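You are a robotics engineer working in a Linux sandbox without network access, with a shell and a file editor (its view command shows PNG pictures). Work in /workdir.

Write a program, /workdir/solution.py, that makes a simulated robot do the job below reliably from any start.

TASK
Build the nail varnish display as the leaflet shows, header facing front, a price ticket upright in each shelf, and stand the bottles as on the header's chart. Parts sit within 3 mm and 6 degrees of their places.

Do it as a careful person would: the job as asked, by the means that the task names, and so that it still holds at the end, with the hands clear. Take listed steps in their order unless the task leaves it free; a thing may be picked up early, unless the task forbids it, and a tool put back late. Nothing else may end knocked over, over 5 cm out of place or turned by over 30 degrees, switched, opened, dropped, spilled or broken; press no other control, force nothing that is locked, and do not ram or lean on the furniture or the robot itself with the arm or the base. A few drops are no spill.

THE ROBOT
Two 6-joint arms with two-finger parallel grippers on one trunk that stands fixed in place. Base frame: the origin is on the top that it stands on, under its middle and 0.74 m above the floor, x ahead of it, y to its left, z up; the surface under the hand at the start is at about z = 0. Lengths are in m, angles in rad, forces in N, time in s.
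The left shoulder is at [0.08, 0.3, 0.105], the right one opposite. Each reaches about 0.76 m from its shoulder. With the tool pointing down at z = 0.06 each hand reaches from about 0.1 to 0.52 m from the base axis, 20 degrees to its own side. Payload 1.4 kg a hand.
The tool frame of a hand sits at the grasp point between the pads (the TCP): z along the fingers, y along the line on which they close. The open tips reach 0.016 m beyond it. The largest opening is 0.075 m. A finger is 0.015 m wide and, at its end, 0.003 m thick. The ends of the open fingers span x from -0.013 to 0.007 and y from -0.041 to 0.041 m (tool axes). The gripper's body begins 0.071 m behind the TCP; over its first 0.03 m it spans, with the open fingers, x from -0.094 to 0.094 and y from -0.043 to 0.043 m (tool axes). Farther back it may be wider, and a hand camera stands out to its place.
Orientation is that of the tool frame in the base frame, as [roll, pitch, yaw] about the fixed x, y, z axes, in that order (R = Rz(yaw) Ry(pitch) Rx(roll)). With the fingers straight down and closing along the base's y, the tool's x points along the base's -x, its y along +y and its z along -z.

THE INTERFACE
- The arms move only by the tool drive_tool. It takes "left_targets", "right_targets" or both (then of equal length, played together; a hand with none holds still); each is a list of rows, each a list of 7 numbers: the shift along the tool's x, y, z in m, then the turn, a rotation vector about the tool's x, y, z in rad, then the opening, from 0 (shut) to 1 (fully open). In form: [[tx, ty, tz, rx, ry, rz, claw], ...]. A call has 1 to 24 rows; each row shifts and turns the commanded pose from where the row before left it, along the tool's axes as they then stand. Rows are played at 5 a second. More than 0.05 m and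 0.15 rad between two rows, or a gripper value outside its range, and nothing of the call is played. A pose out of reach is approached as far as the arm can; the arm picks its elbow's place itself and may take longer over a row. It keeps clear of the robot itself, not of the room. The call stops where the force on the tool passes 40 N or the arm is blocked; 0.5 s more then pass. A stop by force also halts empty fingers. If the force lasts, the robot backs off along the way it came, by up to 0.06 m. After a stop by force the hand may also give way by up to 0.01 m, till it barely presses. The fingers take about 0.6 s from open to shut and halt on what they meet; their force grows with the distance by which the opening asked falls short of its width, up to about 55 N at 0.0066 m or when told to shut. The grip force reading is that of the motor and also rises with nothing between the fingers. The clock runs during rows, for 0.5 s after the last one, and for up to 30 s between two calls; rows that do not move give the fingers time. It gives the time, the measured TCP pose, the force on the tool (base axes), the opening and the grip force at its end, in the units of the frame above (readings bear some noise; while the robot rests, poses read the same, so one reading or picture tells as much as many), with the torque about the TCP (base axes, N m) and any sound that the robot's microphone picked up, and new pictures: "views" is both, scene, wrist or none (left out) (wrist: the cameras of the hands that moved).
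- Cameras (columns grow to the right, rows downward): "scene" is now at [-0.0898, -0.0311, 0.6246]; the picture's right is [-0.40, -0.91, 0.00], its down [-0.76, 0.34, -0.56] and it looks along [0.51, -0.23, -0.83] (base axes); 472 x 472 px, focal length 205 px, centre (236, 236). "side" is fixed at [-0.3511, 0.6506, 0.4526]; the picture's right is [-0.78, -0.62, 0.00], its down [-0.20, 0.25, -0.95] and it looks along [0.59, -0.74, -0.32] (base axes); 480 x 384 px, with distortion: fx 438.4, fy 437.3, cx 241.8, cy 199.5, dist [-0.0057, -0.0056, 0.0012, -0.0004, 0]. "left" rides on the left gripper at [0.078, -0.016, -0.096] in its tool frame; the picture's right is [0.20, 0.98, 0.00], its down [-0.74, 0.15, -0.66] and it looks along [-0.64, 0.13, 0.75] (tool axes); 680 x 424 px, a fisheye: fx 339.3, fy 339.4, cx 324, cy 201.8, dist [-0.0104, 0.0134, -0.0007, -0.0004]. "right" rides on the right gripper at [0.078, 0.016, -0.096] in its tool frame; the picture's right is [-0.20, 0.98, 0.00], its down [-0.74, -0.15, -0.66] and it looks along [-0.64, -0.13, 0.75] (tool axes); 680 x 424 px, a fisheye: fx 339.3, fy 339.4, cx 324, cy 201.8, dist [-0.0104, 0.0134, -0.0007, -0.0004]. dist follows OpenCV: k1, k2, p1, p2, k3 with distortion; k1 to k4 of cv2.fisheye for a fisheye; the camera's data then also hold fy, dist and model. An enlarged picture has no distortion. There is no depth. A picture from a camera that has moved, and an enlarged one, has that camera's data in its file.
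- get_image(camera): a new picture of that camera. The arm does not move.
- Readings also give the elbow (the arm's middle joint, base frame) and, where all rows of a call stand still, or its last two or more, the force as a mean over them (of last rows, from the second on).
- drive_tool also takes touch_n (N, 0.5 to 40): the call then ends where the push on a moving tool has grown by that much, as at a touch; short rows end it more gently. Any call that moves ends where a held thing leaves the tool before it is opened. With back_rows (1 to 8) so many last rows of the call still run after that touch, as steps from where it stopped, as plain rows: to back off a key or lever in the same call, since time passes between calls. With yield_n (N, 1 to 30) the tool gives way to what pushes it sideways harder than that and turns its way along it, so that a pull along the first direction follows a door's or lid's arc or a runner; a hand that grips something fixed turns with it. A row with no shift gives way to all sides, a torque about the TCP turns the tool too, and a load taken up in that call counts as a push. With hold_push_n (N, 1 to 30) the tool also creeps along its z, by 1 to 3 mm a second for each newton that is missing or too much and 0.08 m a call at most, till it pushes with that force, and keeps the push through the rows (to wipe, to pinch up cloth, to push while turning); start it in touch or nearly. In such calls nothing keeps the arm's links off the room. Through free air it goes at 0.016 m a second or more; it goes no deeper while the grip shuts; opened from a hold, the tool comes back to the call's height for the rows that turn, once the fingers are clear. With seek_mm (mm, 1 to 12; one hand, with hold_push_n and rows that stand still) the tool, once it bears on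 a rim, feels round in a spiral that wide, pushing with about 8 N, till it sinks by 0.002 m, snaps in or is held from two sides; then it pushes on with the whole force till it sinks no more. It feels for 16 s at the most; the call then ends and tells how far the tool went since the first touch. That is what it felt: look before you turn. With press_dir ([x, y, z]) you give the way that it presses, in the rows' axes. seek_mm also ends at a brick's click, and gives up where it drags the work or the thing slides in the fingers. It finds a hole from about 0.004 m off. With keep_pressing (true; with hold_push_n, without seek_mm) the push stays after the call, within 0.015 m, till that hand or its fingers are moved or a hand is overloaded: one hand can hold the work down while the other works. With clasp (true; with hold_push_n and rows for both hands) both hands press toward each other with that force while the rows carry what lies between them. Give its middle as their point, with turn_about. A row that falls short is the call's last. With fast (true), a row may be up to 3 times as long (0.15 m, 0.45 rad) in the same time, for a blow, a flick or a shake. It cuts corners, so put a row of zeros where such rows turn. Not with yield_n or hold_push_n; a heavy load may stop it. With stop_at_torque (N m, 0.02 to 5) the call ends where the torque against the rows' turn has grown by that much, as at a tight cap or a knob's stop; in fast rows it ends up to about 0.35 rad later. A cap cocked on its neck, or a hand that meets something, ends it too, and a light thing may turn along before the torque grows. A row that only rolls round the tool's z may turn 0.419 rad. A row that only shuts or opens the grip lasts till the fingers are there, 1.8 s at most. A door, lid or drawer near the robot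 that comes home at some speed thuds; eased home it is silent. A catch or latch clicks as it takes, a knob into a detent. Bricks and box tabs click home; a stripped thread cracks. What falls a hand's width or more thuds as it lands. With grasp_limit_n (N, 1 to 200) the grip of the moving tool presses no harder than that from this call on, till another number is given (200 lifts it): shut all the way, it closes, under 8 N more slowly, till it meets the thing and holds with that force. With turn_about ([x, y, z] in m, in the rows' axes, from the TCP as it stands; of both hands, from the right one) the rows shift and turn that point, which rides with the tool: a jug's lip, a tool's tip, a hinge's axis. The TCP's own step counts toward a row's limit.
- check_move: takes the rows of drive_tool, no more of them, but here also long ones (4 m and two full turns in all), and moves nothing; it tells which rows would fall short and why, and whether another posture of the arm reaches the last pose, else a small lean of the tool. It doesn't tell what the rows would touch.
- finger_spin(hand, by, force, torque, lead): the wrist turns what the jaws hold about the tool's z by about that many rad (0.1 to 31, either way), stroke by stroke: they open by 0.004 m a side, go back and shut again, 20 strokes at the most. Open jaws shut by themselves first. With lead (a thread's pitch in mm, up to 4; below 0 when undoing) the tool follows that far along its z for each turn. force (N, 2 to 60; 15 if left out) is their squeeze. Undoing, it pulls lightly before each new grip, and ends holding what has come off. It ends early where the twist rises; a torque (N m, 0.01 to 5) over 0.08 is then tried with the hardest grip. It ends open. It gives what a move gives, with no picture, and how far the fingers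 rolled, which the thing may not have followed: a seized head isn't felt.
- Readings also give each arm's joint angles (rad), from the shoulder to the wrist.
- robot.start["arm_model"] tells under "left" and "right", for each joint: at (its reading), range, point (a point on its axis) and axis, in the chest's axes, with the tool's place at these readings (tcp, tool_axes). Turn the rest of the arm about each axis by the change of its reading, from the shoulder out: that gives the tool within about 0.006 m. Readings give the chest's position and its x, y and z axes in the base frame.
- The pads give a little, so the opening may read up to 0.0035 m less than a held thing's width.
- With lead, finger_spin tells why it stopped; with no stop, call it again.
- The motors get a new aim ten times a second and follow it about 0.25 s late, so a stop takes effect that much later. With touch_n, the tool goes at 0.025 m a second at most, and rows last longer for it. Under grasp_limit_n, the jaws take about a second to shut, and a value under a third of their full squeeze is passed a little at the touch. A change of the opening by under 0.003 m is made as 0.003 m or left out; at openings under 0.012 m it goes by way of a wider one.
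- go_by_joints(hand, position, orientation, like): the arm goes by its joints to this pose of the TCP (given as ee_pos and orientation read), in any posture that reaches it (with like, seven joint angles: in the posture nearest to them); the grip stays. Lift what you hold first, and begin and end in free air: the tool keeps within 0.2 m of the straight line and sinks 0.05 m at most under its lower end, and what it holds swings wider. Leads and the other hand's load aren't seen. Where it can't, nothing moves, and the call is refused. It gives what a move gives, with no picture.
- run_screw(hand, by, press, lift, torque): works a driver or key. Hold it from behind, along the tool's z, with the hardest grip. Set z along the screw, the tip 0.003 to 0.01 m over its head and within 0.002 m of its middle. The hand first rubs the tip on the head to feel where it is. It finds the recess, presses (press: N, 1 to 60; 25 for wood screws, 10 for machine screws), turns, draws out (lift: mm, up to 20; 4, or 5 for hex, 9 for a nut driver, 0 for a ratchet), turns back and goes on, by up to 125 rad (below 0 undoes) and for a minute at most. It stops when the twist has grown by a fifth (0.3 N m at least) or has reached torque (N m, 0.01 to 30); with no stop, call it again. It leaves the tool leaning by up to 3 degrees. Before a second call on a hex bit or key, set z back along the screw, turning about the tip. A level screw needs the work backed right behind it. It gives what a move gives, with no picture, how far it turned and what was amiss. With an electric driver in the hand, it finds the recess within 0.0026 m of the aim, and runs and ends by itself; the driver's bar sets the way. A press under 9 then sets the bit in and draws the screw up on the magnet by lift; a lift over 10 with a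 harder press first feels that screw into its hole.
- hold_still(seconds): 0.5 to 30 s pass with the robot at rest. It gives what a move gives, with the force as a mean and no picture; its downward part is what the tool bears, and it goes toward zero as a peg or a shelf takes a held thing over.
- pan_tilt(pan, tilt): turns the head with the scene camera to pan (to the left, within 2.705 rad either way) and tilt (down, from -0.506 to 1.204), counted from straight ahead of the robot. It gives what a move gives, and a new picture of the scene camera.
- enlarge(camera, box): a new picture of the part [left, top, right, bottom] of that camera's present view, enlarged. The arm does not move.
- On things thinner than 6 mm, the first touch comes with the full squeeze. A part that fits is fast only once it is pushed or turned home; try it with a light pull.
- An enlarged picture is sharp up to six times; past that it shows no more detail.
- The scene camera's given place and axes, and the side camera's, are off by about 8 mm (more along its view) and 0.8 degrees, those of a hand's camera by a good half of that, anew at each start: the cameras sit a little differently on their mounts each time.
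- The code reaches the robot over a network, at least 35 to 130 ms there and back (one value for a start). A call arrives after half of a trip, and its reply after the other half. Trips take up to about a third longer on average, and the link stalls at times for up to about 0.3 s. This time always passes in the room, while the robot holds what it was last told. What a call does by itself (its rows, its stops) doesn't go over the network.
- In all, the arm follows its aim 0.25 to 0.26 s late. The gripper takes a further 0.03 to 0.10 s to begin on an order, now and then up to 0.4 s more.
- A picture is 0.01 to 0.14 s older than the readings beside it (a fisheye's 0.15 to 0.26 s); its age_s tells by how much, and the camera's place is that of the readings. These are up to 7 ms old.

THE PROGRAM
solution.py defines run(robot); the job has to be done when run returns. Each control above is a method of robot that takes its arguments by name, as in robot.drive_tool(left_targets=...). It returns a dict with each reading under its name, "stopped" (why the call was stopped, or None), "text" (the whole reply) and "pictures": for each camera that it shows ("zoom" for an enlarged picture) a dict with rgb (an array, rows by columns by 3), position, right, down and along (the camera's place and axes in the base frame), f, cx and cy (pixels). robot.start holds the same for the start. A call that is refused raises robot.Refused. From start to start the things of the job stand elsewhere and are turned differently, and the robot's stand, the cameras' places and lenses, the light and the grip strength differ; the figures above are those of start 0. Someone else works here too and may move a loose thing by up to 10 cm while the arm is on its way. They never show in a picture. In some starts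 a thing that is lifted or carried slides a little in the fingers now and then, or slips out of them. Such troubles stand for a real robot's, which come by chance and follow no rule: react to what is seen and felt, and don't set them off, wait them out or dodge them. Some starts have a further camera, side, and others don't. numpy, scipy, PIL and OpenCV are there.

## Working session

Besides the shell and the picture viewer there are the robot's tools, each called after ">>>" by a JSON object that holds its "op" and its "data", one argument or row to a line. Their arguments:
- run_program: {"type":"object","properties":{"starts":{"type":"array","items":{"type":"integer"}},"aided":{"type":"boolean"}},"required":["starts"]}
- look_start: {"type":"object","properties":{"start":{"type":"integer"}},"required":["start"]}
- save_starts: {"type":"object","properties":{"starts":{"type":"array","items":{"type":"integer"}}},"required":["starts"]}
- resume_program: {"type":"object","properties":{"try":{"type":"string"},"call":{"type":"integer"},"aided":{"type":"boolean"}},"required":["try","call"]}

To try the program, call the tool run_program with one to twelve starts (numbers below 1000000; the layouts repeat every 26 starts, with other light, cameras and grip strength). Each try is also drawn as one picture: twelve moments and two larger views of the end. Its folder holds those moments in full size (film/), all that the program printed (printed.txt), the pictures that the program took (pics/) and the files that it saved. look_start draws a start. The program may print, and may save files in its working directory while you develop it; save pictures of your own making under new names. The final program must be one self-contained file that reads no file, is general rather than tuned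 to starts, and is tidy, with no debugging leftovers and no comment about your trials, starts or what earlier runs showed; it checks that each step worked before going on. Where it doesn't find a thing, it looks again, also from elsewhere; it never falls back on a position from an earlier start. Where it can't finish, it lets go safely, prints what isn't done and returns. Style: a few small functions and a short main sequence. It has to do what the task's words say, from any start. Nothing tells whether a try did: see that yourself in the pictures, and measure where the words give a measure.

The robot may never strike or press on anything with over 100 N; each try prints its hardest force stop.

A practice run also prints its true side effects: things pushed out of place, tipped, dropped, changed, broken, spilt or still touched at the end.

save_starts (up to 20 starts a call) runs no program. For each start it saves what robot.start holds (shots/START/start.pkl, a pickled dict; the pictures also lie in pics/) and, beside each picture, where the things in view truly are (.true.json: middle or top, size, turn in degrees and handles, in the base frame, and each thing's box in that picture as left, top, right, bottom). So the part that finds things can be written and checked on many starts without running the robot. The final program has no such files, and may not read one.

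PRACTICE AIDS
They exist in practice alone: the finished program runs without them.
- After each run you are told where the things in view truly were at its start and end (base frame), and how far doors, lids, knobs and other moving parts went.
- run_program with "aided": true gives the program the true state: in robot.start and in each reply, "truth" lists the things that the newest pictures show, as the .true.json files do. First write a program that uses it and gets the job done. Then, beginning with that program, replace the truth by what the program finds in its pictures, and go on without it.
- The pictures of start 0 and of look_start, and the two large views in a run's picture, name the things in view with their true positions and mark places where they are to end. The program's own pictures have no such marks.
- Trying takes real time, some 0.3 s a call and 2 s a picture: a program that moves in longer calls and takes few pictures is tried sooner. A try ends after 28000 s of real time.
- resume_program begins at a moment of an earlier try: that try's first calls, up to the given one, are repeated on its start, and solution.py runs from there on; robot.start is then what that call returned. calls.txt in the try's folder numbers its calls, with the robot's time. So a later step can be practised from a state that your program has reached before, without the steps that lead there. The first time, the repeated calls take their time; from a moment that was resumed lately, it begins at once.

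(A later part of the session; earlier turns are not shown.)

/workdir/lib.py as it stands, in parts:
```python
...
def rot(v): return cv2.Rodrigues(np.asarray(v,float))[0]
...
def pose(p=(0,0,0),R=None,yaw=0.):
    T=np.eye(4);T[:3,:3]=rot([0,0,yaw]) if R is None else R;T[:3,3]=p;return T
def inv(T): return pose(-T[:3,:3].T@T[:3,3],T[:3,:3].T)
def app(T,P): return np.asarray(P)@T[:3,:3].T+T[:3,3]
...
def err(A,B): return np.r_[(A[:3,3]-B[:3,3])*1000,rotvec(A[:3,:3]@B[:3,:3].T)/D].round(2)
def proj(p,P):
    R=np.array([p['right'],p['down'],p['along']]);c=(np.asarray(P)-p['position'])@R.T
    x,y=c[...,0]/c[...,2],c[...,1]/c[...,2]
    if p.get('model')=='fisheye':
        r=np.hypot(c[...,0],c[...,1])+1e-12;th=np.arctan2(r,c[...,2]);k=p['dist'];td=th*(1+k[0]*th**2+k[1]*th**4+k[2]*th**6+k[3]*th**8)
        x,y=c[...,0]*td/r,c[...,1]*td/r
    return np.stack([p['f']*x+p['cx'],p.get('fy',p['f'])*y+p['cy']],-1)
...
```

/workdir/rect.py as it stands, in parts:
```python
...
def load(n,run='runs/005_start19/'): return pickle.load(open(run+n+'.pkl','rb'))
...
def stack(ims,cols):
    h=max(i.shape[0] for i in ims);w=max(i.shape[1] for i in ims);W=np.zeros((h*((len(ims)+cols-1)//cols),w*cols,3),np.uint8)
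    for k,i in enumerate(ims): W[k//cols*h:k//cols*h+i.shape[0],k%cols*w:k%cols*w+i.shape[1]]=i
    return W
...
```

View /tmp/m.png

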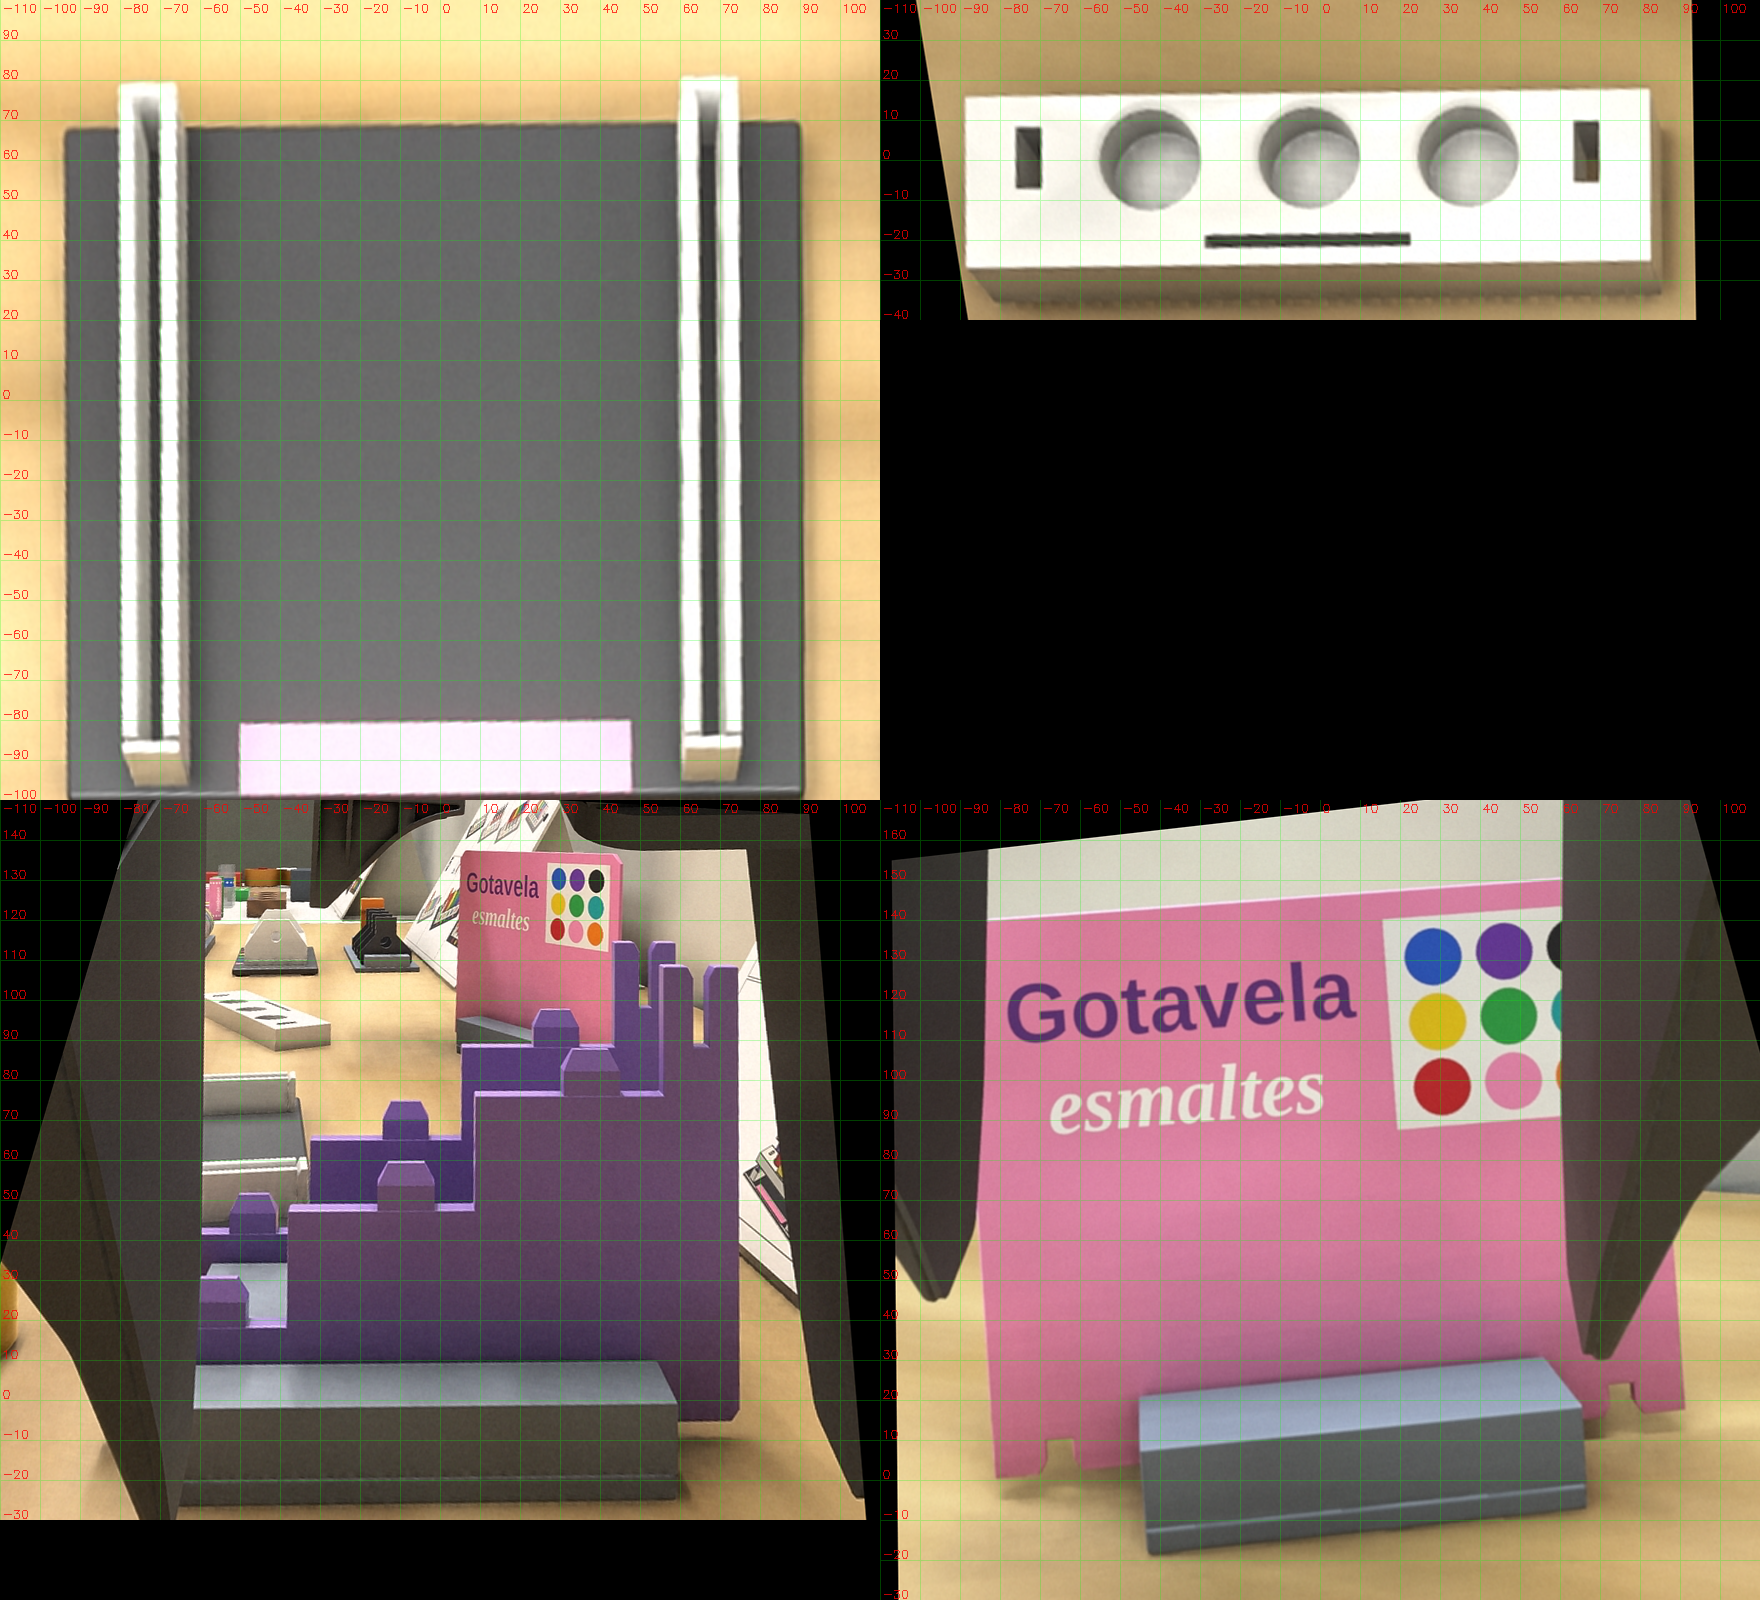

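```bash
cd /workdir; cat > trk.py <<'EOF'
from lib import *
MM=.001
def unit(v): return v/(np.linalg.norm(v,axis=-1,keepdims=True)+1e-12)
class Shape:
    def __init__(s): s.E=[];s.B=[]
    def edge(s,a,b,n1,n2,r=0.):
        a,b=np.array(a,float),np.array(b,float);s.E.append((a,b,np.array(n1,float),np.array(n2,float),r))
    def box(s,x,y,z,r=None):
        lo,hi=np.sort([x,y,z],1).T;s.B.append(np.r_[(lo+hi)/2,(hi-lo)/2]*MM)
        if r is not None: s.prism([(lo[0],lo[1]),(hi[0],lo[1]),(hi[0],hi[1]),(lo[0],hi[1])],2,lo[2],hi[2],r)
    def prism(s,outline,axis,lo,hi,r=0.):
        up=np.eye(3)[axis];n=len(outline);mid=(lo+hi)/2
        at=lambda v,w:np.insert(np.array(v[:2],float),axis,w if len(v)<3 else mid+np.sign(w-mid)*v[2]/2)
        out=lambda a,b:unit(np.insert(np.array([b[1]-a[1],a[0]-b[0]],float),axis,0))
        for i in range(n):
            z,a,b=outline[i-1],outline[i],outline[(i+1)%n]
            s.edge(at(a,hi),at(b,hi),up,out(a,b),r);s.edge(at(a,lo),at(b,lo),-up,out(a,b),r)
            if (a[0]-z[0])*(b[1]-a[1])-(a[1]-z[1])*(b[0]-a[0])>1e-6: s.edge(at(a,lo),at(a,hi),out(z,a),out(a,b),r)
    def mark(s,pts,n):
        for a,b in zip(pts,np.roll(pts,-1,0)): s.edge(a,b,n,n)
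    def done(s,counts=None,step=2.):
        s.counts=counts or [max(1,int(np.linalg.norm(e[1]-e[0])/step)) for e in s.E]
        rows=[np.r_[(a+(b-a)*(k+.5)/n)*MM,unit(b-a),n1,n2,r*MM] for (a,b,n1,n2,r),n in zip(s.E,s.counts) for k in range(n)]
        s.S=np.array(rows);s.B=np.array(s.B);return s
def rectz(x0,x1,y0,y1,z): return [(x0,y0,z),(x1,y0,z),(x1,y1,z),(x0,y1,z)]
def circ(x,y,z,r,n=36): return [(x+r*np.cos(a),y+r*np.sin(a),z) for a in np.arange(n)*2*np.pi/n]
def base(p):
    s=Shape();s.box((-p['px'],p['px']),(-p['py'],p['py']),(0,p['pz']),p['r'])
    for c in (-70,70):
        for w in (-1,1):
            s.box((c+w*p['ci'],c+w*p['co']),(-p['ly'],p['ly']),(p['pz'],p['wz']),p['r'])
            s.box((c-p['co'],c+p['co']),(w*p['ly'],w*p['ey']),(p['pz'],p['ez']),p['r'])
    s.mark(rectz(-p['sx'],p['sx'],p['s0'],p['s1'],p['sz']),(0,0,1));return s
def side(p):
    s=Shape();c=p['c'];L=79;o=[(-L,c),(-L+c,0),(L-c,0),(L,c),(L,p['H'])]
    m,w,k=p['m'],p['w'],p['k']
    o+=[(m+w+k,p['H']),(m+w,p['H']-k),(m+w,p['sb']),(m-w,p['sb']),(m-w,p['H']-k),(m-w-k,p['H']),(p['y3'],p['H'])]
    ys=[-L,p['y1'],p['y2'],p['y3']];s.box((-2.5,2.5),(p['y3'],m-w),(0,p['H']));s.box((-2.5,2.5),(m+w,L),(0,p['H']))
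    for i in (2,1,0):
        z=p['z%d'%i];t=p['t%d'%i];a,b,h,g=p['ta'],p['tb'],p['th'],p['tg']
        o+=[(ys[i+1],z),(t+a,z),(t+a,z+g),(t+b,z+h,p['tt']),(t-b,z+h,p['tt']),(t-a,z+g),(t-a,z),(ys[i],z)]
        s.box((-2.5,2.5),(ys[i],L),(0,z));s.box((-2,2),(t-6,t+6),(z,z+11))
    s.prism(o,0,-p['t'],p['t']);return s
def shelf(p):
    s=Shape();s.box((-p['x'],p['x']),(-p['y'],p['y']),(0,16),0);up=(0,0,1)
    for c in (-70,70): s.mark(rectz(c-p['a'],c+p['a'],p['sy']-p['b'],p['sy']+p['b'],16),up)
    for c in (-1,0,1): s.mark(circ(c*p['hx'],p['hy'],16,p['hr']),up)
    s.mark(rectz(-p['tx'],p['tx'],p['ty']-p['tw'],p['ty']+p['tw'],16),up);return s
def header(p):
    s=Shape();W,H,c,a,d,k=86,p['H'],p['c'],p['a'],p['d'],p['k'];o=[(-W,0)]
    for x in (-p['nx'],p['nx']): o+=[(x-a-k,0),(x-a,k),(x-a,d),(x+a,d),(x+a,k),(x+a+k,0)]
    o+=[(W,0),(W,H-c),(W-c,H),(-W+c,H),(-W,H-c)];s.prism(o,1,-1.5,1.5);s.box((-W,W),(-1.5,1.5),(d,H));s.box((-62,62),(-1.5,1.5),(0,H))
    s.mark([(p['x0'],-1.6,p['z0']),(p['x1'],-1.6,p['z0']),(p['x1'],-1.6,p['z1']),(p['x0'],-1.6,p['z1'])],(0,-1,0))
    for i in (-1,0,1):
        for j in (-1,0,1): s.mark([(x,-1.6,z) for x,z,_ in circ(p['cx']+i*p['dx'],p['cz']+j*p['dz'],0,p['cr'],16)],(0,-1,0))
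    return s
def ticket(p):
    s=Shape();W,H,c,t=25,p['H'],p['c'],p['t']
    s.prism([(-W,c),(-W+c,0),(W-c,0),(W,c),(W,H),(-W,H)],1,-t,t);s.box((-W,W),(-t,t),(0,H));return s
PAR=dict(base=dict(px=95,py=87,pz=5,r=.8,ci=3.1,co=7.1,ly=79.6,wz=23,ey=83.6,ez=25,sx=50,s0=-86,s1=-68,sz=5.2),
 side=dict(c=2,H=112,m=69.3,w=2.2,k=1.5,sb=92,y1=-33,y2=13.5,y3=60,z0=24,z1=52,z2=80,t0=-51,t1=-4.5,t2=42,ta=7,tb=4,th=12,tg=6,tt=2.5,t=2.5),
 shelf=dict(x=86,y=21.5,a=3.2,b=7.7,sy=5.5,hx=40,hy=5.5,hr=12.7,tx=25.7,ty=-15.5,tw=1.7),
 header=dict(H=135,c=5,a=3.2,d=8,k=1.5,nx=70,x0=20,x1=78,z0=77,z1=129,cx=49,cz=103,dx=18,dz=16,cr=7),
 ticket=dict(H=33,c=1.5,t=1))
MK=dict(base=base,side=side,shelf=shelf,header=header,ticket=ticket)
class View:
    def __init__(s,p):
        s.p=p;s.T=pose(p['position'],Rot.from_matrix(np.c_[p['right'],p['down'],p['along']]).as_matrix());s.f=p['f'];s.c=np.array([p['cx'],p['cy']])-.5
        s.im=cv2.GaussianBlur(p['rgb'].astype(np.float32),(0,0),.7);s.size=np.array(s.im.shape[1::-1])
    def px(s,Q): return s.f*Q[...,:2]/np.maximum(Q[...,2:],1e-4)+s.c
    def at(s,u): 
        v=u.reshape(len(u),-1,2).astype(np.float32);return cv2.remap(s.im,v[...,0],v[...,1],cv2.INTER_LINEAR,borderMode=cv2.BORDER_REPLICATE).reshape(u.shape[:-1]+(3,))
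def hidden(Q,T,B,grow):
    o=inv(T)[:3,3];d=Q@T[:3,:3];d=np.where(abs(d)<1e-9,1e-9,d)[:,None]
    t0=(B[:,:3]-B[:,3:]-grow-o)/d;t1=(B[:,:3]+B[:,3:]+grow-o)/d
    a=np.minimum(t0,t1).max(-1);b=np.maximum(t0,t1).min(-1)
    return ((a<b)&(a<1)&(b>0)).any(1)
def points(S,T):
    eye=inv(T)[:3,3];P,t,n1,n2,r=S[:,:3],S[:,3:6],S[:,6:9],S[:,9:12],S[:,12:]
    v=unit(eye-P);f1,f2=(n1*v).sum(1),(n2*v).sum(1)
    m=unit(np.cross(t,v));m*=np.sign((m*(n1+n2)).sum(1))[:,None]
    sil=(f1*f2<0)[:,None];P=P+r*(np.where(sil,m,unit(n1+n2))-n1-n2)
    return P,np.maximum(f1,f2)>.05,sil[:,0]
def visible(view,sh,T,others=()):
    P,ok,sil=points(sh.S,T);Q=app(T,P);u=view.px(Q)
    ok&=(Q[:,2]>.02)&(u>3).all(1)&(u<view.size-4).all(1)
    ok[ok]=~hidden(Q[ok],T,sh.B,-.0004)
    for To,B in others: ok[ok]=~hidden(Q[ok],To,B,.001)
    return np.flatnonzero(ok),P[ok],sil[ok]
def normals(view,T,P,t):
    u=view.px(app(T,P));d=unit(view.px(app(T,P+t*1e-4))-u);return u,np.c_[d[:,1],-d[:,0]]
def peaks(view,u,n,R):
    s=np.arange(-R-2,R+3);t=np.c_[-n[:,1],n[:,0]]
    prof=view.at(u[:,None,None]+s[:,None,None]*n[:,None,None]+np.array([-1.5,0,1.5])[:,None]*t[:,None,None]).mean(2)
    g=np.linalg.norm(prof[:,2:]-prof[:,:-2],axis=-1)/2
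    a,b,c=g[:,:-2],g[:,1:-1],g[:,2:];pk=(b>a)&(b>=c)&(b>2.5)
    return s[2:-2]+.5*(a-c)/np.minimum(a-2*b+c,-1e-6)*pk,pk*b/(b+8)
def jac(view,T,P,n):
    Q=app(T,P);z=Q[:,2:];g=view.f/z*np.c_[n,-(n*Q[:,:2]/z).sum(1)]@T[:3,:3]
    return np.c_[g,np.cross(P,g)]
def twist(x): return pose(x[:3],rot(x[3:]))
def refine(view,sh,T,sigs,others=(),damp=1e3):
    idx,P,sil=visible(view,sh,T,others);t=sh.S[idx,3:6]
    for sig in sigs:
        u,n=normals(view,T,P,t);d,w=peaks(view,u,n,int(2.5*sig)+2);J=jac(view,T,P,n);x=np.zeros(6)
        for it in range(4):
            e=d-(J@x)[:,None];q=w*np.exp(-.5*(e/sig)**2);k=q.argmax(1);r=np.arange(len(k));W=q[r,k]/sig**2
            x=np.linalg.solve(J.T*W@J+np.diag([damp*10]*3+[damp*.1]*3),J.T*W@d[r,k])
        T=T@twist(x)
    return T,q[r,k].sum()/len(sh.S),(idx,u+n*d[r,k][:,None],n,q[r,k],sil)
def coarse(view,sh,T,reach,others=(),top=6,rolls=(-4,-2,0,2,4)):
    k=max(1,int(reach/25));im=cv2.resize(view.im,None,fx=1/k,fy=1/k,interpolation=cv2.INTER_AREA)
    gx,gy=cv2.Sobel(im,-1,1,0)/8,cv2.Sobel(im,-1,0,1)/8;A=np.arange(8)*np.pi/8;mag=np.sqrt((gx**2+gy**2).sum(-1));R=int(reach/k)
    G=np.array([np.pad(cv2.GaussianBlur((np.linalg.norm(gx*np.float32(np.cos(a))+gy*np.float32(np.sin(a)),axis=-1)/(mag+1e-3))**6*mag/(mag+8),(0,0),1.),R+40) for a in A])
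    idx,P,_=visible(view,sh,T,others);st=max(1,len(P)//400);P=P[::st];t=sh.S[idx[::st],3:6];out=[]
    c=app(T,P).mean(0)
    for roll in rolls:
      for sc in (.96,1,1.04):
        T1=pose(c*(sc-1))@pose(R=rot(unit(c)*roll*D))@T;u,n=normals(view,T1,P,t);b=np.round(np.arctan2(n[:,1],n[:,0])/np.pi*8).astype(int)%8
        S=np.zeros((2*R+1,2*R+1),np.float32)
        for (x,y),j in zip(np.clip(np.round((u+.5)/k-.5).astype(int)+40,0,np.array(im.shape[1::-1])+79),b): S+=G[j,y:y+2*R+1,x:x+2*R+1]
        y,x=np.unravel_index(S.argmax(),S.shape);c1=np.r_[c[:2]/c[2]+np.array([x-R,y-R])*k/view.f,1]
        out.append((S.max(),pose(R=rot(np.cross(unit(c),unit(c1))))@T1))
    out.sort(key=lambda o:-o[0]);res=[]
    for _,T1 in out[:top]:
        T1=refine(view,sh,T1,[3*k,2*k,k+1],others)[0];res.append(refine(view,sh,T1,[3,2,1.5,1,1],others))
    return max(res,key=lambda r:r[1])
def draw(view,sh,T,m,im=None):
    im=view.p['rgb'][...,::-1].copy() if im is None else im;u=view.px(app(T,points(sh.S,T)[0][m[0]]))
    for a,w in zip(u,m[3]): cv2.circle(im,tuple((a*16).astype(int)),16,(0,255,0) if w>.25 else (0,0,255),-1,cv2.LINE_AA,4)
    return im
EOF
cat > fit1.py <<'EOF'
from trk import *
from rect import load,stack
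W=dict(base=[pose([.298,.041,0],yaw=-89*D)],side=[pose([.408,-.164,.006],yaw=-97*D),pose([.415,-.108,.006],yaw=-97*D)],shelf=[pose([.241,.273,0],yaw=-78*D)],header=[pose([.536,.228,.006],yaw=-67*D)],ticket=[pose([.375,-.302,.006],yaw=-81*D)])
jobs=[('base',0,n) for n in 'cB B0 B0_0 B1 B2 B2_0'.split()]+[('side',0,'cS'),('side',0,'s0'),('side',0,'s0_0'),('side',1,'s1_0')]+[('shelf',0,n) for n in 'cW w0 w0_0 w1 w2_0'.split()]+[('header',0,'cH'),('header',0,'h0_0'),('ticket',0,'cT'),('ticket',0,'t0_0'),('ticket',0,'t1_0')]
ims=[];out=[]
for k,i,n in jobs:
    v=View(load(n));sh=MK[k](PAR[k]).done();T0=inv(v.T)@W[k][i];t=time.time()
    T,s,m=coarse(v,sh,T0,v.f*(.025 if n[0]=='c' else .13),rolls=(-6,-4,-2,0,2,4,6))
    Tc=W[k][i]@inv(T);print(k,n,round(m[3].mean(),2),err(Tc,v.T),round(time.time()-t,2));ims.append(cv2.resize(draw(v,sh,T,m),(400,400),interpolation=cv2.INTER_AREA));out.append((k,n,T))
cv2.imwrite('/tmp/m.png',stack(ims,5));pickle.dump(out,open('/tmp/fits.pkl','wb'))
EOF
python3 fit1.py
```

```text
base cB 0.68 [-1.68 -5.97 -5.82  0.55 -0.6  -0.31] 0.42
base B0 0.61 [-1.88  1.52 -6.68  0.49  0.39 -2.51] 0.43
base B0_0 0.56 [-1.83  1.17 -7.28  0.23  0.58 -2.37] 0.42
base B1 0.69 [ 0.38  2.28 -6.7   0.35  0.68 -1.44] 0.38
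base B2 0.59 [-0.72  3.93 -8.12  0.56  0.9  -2.02] 0.44
base B2_0 0.54 [ 0.25  3.7  -7.63  0.62  0.83 -2.03] 0.51
side cS 0.64 [ 22.47 -11.79  29.5    1.31   2.34  -0.23] 0.2
side s0 0.57 [13.69  7.43 23.12 -4.63  2.17  1.04] 0.18
side s0_0 0.48 [ 8.74  4.12 19.13 -3.4   1.36  0.52] 0.19
side s1_0 0.34 [17.85 15.01 44.16  6.88  6.01 -6.01] 0.22
shelf cW 0.73 [ 0.11  2.14  3.9  -0.13 -0.02 -0.7 ] 0.21
shelf w0 0.72 [ 3.64  3.72 -1.3   0.9   1.05 -3.54] 0.13
shelf w0_0 0.74 [ 4.29  3.82 -1.05  0.8   1.89 -3.81] 0.16
shelf w1 0.79 [ 8.49 -0.2  -1.62  2.51  0.38 -3.24] 0.12
shelf w2_0 0.61 [ 9.26  4.22 -0.3   2.44  2.2  -3.74] 0.2
header cH 0.6 [  5.58  -4.42 -33.04   1.    -1.7   -0.33] 0.3
header h0_0 0.39 [  8.9  -10.6   -1.28   3.13   3.23   1.45] 0.26
ticket cT 0.75 [ 50.3  -71.96 108.86   4.92   7.53   3.64] 0.06
ticket t0_0 0.7 [-0.83 -2.34 -2.16  1.88 -1.24 -1.6 ] 0.07
ticket t1_0 0.56 [21.8  -4.53 21.83  2.28 10.31  0.64] 0.07
```

View /tmp/m.png

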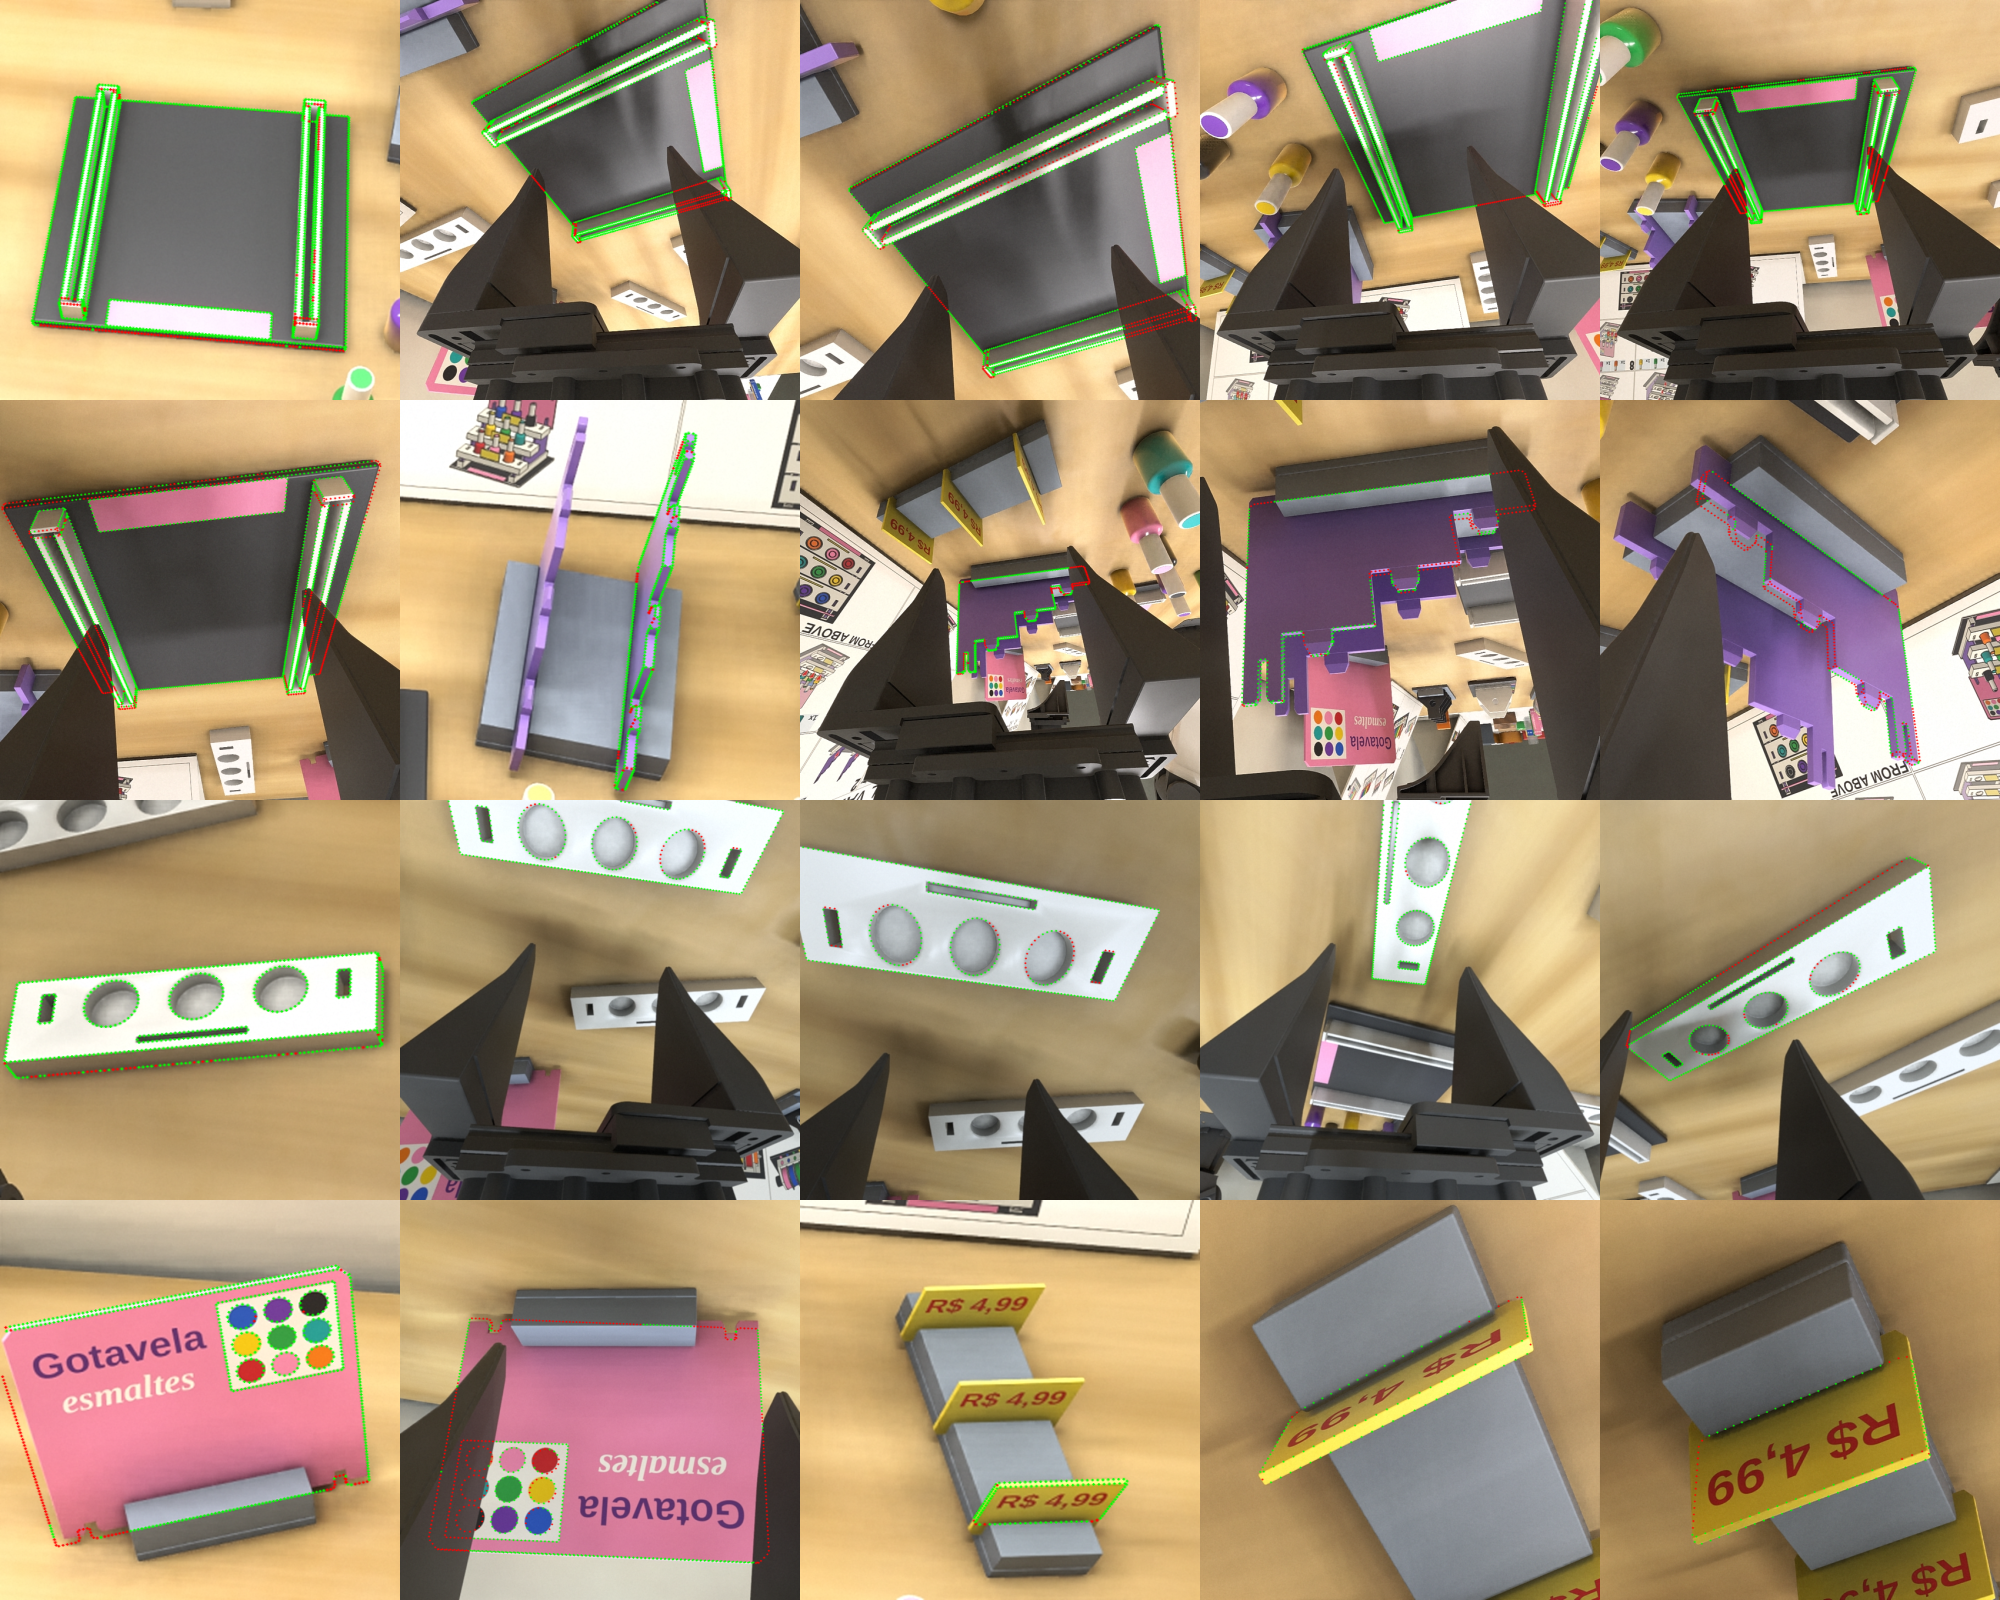

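```bash
cd /workdir; cat > fit2.py <<'EOF'
from trk import *
from rect import *
from scipy.optimize import least_squares
import sys
from types import SimpleNamespace as NS
def shapefit(mk,par,free,views,Ts,occ=None,rounds=(3,2,1.5,1,1),keep=None):
    par=dict(par);counts=mk(par).done().counts;Ts=list(Ts)
    for sig in rounds:
        sh=mk(par).done(counts);M=[]
        for i,v in enumerate(views):
            oth=[(Ts[i],occ)] if occ is not None else []
            Ts[i],s,m=refine(v,sh,Ts[i],[sig*1.5,sig,sig],oth);M.append(m)
        def res(S,Ts):
            return np.concatenate([((v.px(app(T,points(S[m[0]],T)[0]))-m[1])*m[2]).sum(1)*np.sqrt(m[3])*np.where(m[4],1,.8) for v,T,m in zip(views,Ts,M)])
        r0=res(sh.S,Ts);J=[]
        for k in free: J.append((res(mk({**par,k:par[k]+.01}).done(counts).S,Ts)-r0)/.01)
        for i in range(len(Ts)):
            for a in range(6):
                T2=list(Ts);T2[i]=Ts[i]@twist(np.eye(6)[a]*1e-5);J.append((res(sh.S,T2)-r0)/1e-5)
        J=np.array(J).T;H=J.T@J+np.diag([.3]*len(free)+[1e2]*(6*len(Ts)));x=-np.linalg.solve(H,J.T@r0)
        for k,d in zip(free,x): par[k]+=d
        for i in range(len(Ts)): Ts[i]=Ts[i]@twist(x[len(free)+6*i:][:6])
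    sd=np.sqrt(np.diag(np.linalg.inv(H)))*r0.std()
    print({k:(round(float(par[k]),2),round(float(s),2)) for k,s in zip(free,sd)},'rms',r0.std().round(2),[m[3].mean().round(2) for m in M]);return par,Ts,M,mk(par).done(counts)
if __name__=='__main__':
  W=dict(base=[pose([.298,.041,0],yaw=-89*D)],side=[pose([.408,-.164,.006],yaw=-97*D),pose([.415,-.108,.006],yaw=-97*D)],shelf=[pose([.241,.273,0],yaw=-78*D)],header=[pose([.536,.228,.006],yaw=-67*D)],ticket=[pose([.375,-.302,.006],yaw=-81*D),pose([.425,-.294,.006],yaw=-81*D)])
  OCC=dict(side=np.array([[0,0,8,20,64,9]])*MM,header=np.array([[0,0,8,53,16,10]])*MM,ticket=np.array([[0,0,3,17,14,6]])*MM)
  PAR['header'].update(x0=16,x1=76,z0=74,z1=126,cx=46,cz=100,dx=18.5,dz=16.3,cr=7.2)
  jobs=dict(base=[(0,n) for n in 'cB B0 B0_0 B1 B2 B2_0'.split()],side=[(0,'cS'),(1,'cS'),(0,'s0'),(0,'s0_0'),(1,'s1_0'),(1,'s1')],shelf=[(0,n) for n in 'cW w0 w0_0 w1 w2_0 w1_0'.split()],header=[(0,'cH'),(0,'h0_0'),(0,'h0')],ticket=[(0,'t0_0'),(0,'t1_0'),(1,'t1'),(1,'s0')])
  fixed=dict(base=[],side=['H'],shelf=[],header=['H'],ticket=[])
  ims=[]
  for k,js in jobs.items():
    vs=[];Ts=[];sh=MK[k](PAR[k]).done()
    for i,n in js:
        v=View(load(n));T0=inv(v.T)@W[k][i];o=OCC.get(k)
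        T,s,m=coarse(v,sh,T0,v.f*(.025 if n[0]=='c' else .12),[(T0,o)] if o is not None else [],rolls=(-6,-4,-2,0,2,4,6));vs.append(v);Ts.append(T)
    par,Ts,M,sh=shapefit(MK[k],PAR[k],[a for a in PAR[k] if a not in fixed[k]],vs,Ts,o)
    if k in OCC:
      for (i,n),v,T,m in zip(js,vs,Ts,M):
        print(n,err(W[k][i]@inv(T),v.T));ims.append(cv2.resize(draw(v,sh,T,m),(400,400),interpolation=cv2.INTER_AREA))
  cv2.imwrite('/tmp/m.png',stack(ims,5))
EOF
python3 fit2.py
```

```text
{'px': (94.72, 0.01), 'py': (86.76, 0.02), 'pz': (6.05, 0.05), 'r': (1.39, 0.03), 'ci': (2.93, 0.01), 'co': (7.26, 0.01), 'ly': (79.7, 0.02), 'wz': (24.2, 0.05), 'ey': (83.74, 0.02), 'ez': (24.62, 0.05), 'sx': (50.07, 0.02), 's0': (-86.12, 0.02), 's1': (-67.97, 0.02), 'sz': (6.5, 0.04)} rms 0.31 [np.float64(0.78), np.float64(0.7), np.float64(0.68), np.float64(0.77), np.float64(0.63), np.float64(0.63)]
{'c': (2.48, 0.08), 'm': (69.61, 0.02), 'w': (2.03, 0.02), 'k': (1.59, 0.04), 'sb': (91.98, 0.05), 'y1': (-32.88, 0.03), 'y2': (13.03, 0.04), 'y3': (60.2, 0.02), 'z0': (23.83, 0.05), 'z1': (51.94, 0.03), 'z2': (80.0, 0.02), 't0': (-50.04, 0.03), 't1': (-3.89, 0.04), 't2': (42.19, 0.03), 'ta': (7.14, 0.01), 'tb': (4.54, 0.03), 'th': (11.26, 0.02), 'tg': (6.21, 0.04), 'tt': (2.06, 0.03), 't': (2.41, 0.01)} rms 0.27 [np.float64(0.66), np.float64(0.66), np.float64(0.67), np.float64(0.68), np.float64(0.69), np.float64(0.67)]
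cS [ 4.66 -6.01  2.73  0.48  0.1  -0.12]
cS [ 4.07 -4.59  2.47  0.36  0.06 -0.11]
s0 [-1.58  0.84 -2.31  1.09 -0.29 -1.57]
s0_0 [-2.85  0.95 -3.2   1.47 -0.54 -1.7 ]
s1_0 [ 0.62  2.18 -1.05  1.58  0.5  -1.59]
s1 [ 0.69  2.4  -1.31  1.65  0.35 -1.54]
{'x': (85.95, 0.01), 'y': (21.47, 0.01), 'a': (3.21, 0.01), 'b': (7.71, 0.01), 'sy': (5.98, 0.01), 'hx': (39.61, 0.01), 'hy': (5.69, 0.01), 'hr': (12.65, 0.01), 'tx': (25.91, 0.03), 'ty': (-15.52, 0.01), 'tw': (1.7, 0.01)} rms 0.25 [np.float64(0.71), np.float64(0.81), np.float64(0.81), np.float64(0.84), np.float64(0.61), np.float64(0.76)]
{'c': (5.46, 0.08), 'a': (3.36, 0.02), 'd': (8.16, 0.04), 'k': (2.45, 0.06), 'nx': (70.29, 0.02), 'x0': (18.02, 0.02), 'x1': (78.19, 0.03), 'z0': (76.07, 0.02), 'z1': (128.4, 0.02), 'cx': (48.14, 0.02), 'cz': (101.99, 0.01), 'dx': (18.03, 0.01), 'dz': (16.2, 0.01), 'cr': (7.23, 0.01)} rms 0.21 [np.float64(0.78), np.float64(0.56), np.float64(0.54)]
cH [-14.37 -10.55 -20.84   1.09  -1.8   -0.25]
h0_0 [ 0.96  8.95 -9.42  3.8   1.31 -2.88]
h0 [-0.6   9.7  -9.38  3.78  2.05 -3.42]
{'H': (33.66, 0.11), 'c': (2.36, 0.06), 't': (0.99, 0.0)} rms 0.22 [np.float64(0.72), np.float64(0.72), np.float64(0.75), np.float64(0.77)]
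t0_0 [ 1.34 -6.23 -1.1   3.21 -0.35 -1.32]
t1_0 [ 1.95 -2.8   2.66  2.39  0.63 -0.22]
t1 [-3.96 -5.11  1.31  2.63 -0.22  0.45]
s0 [-2.55  1.07 -0.64  0.85  0.1  -1.86]
```

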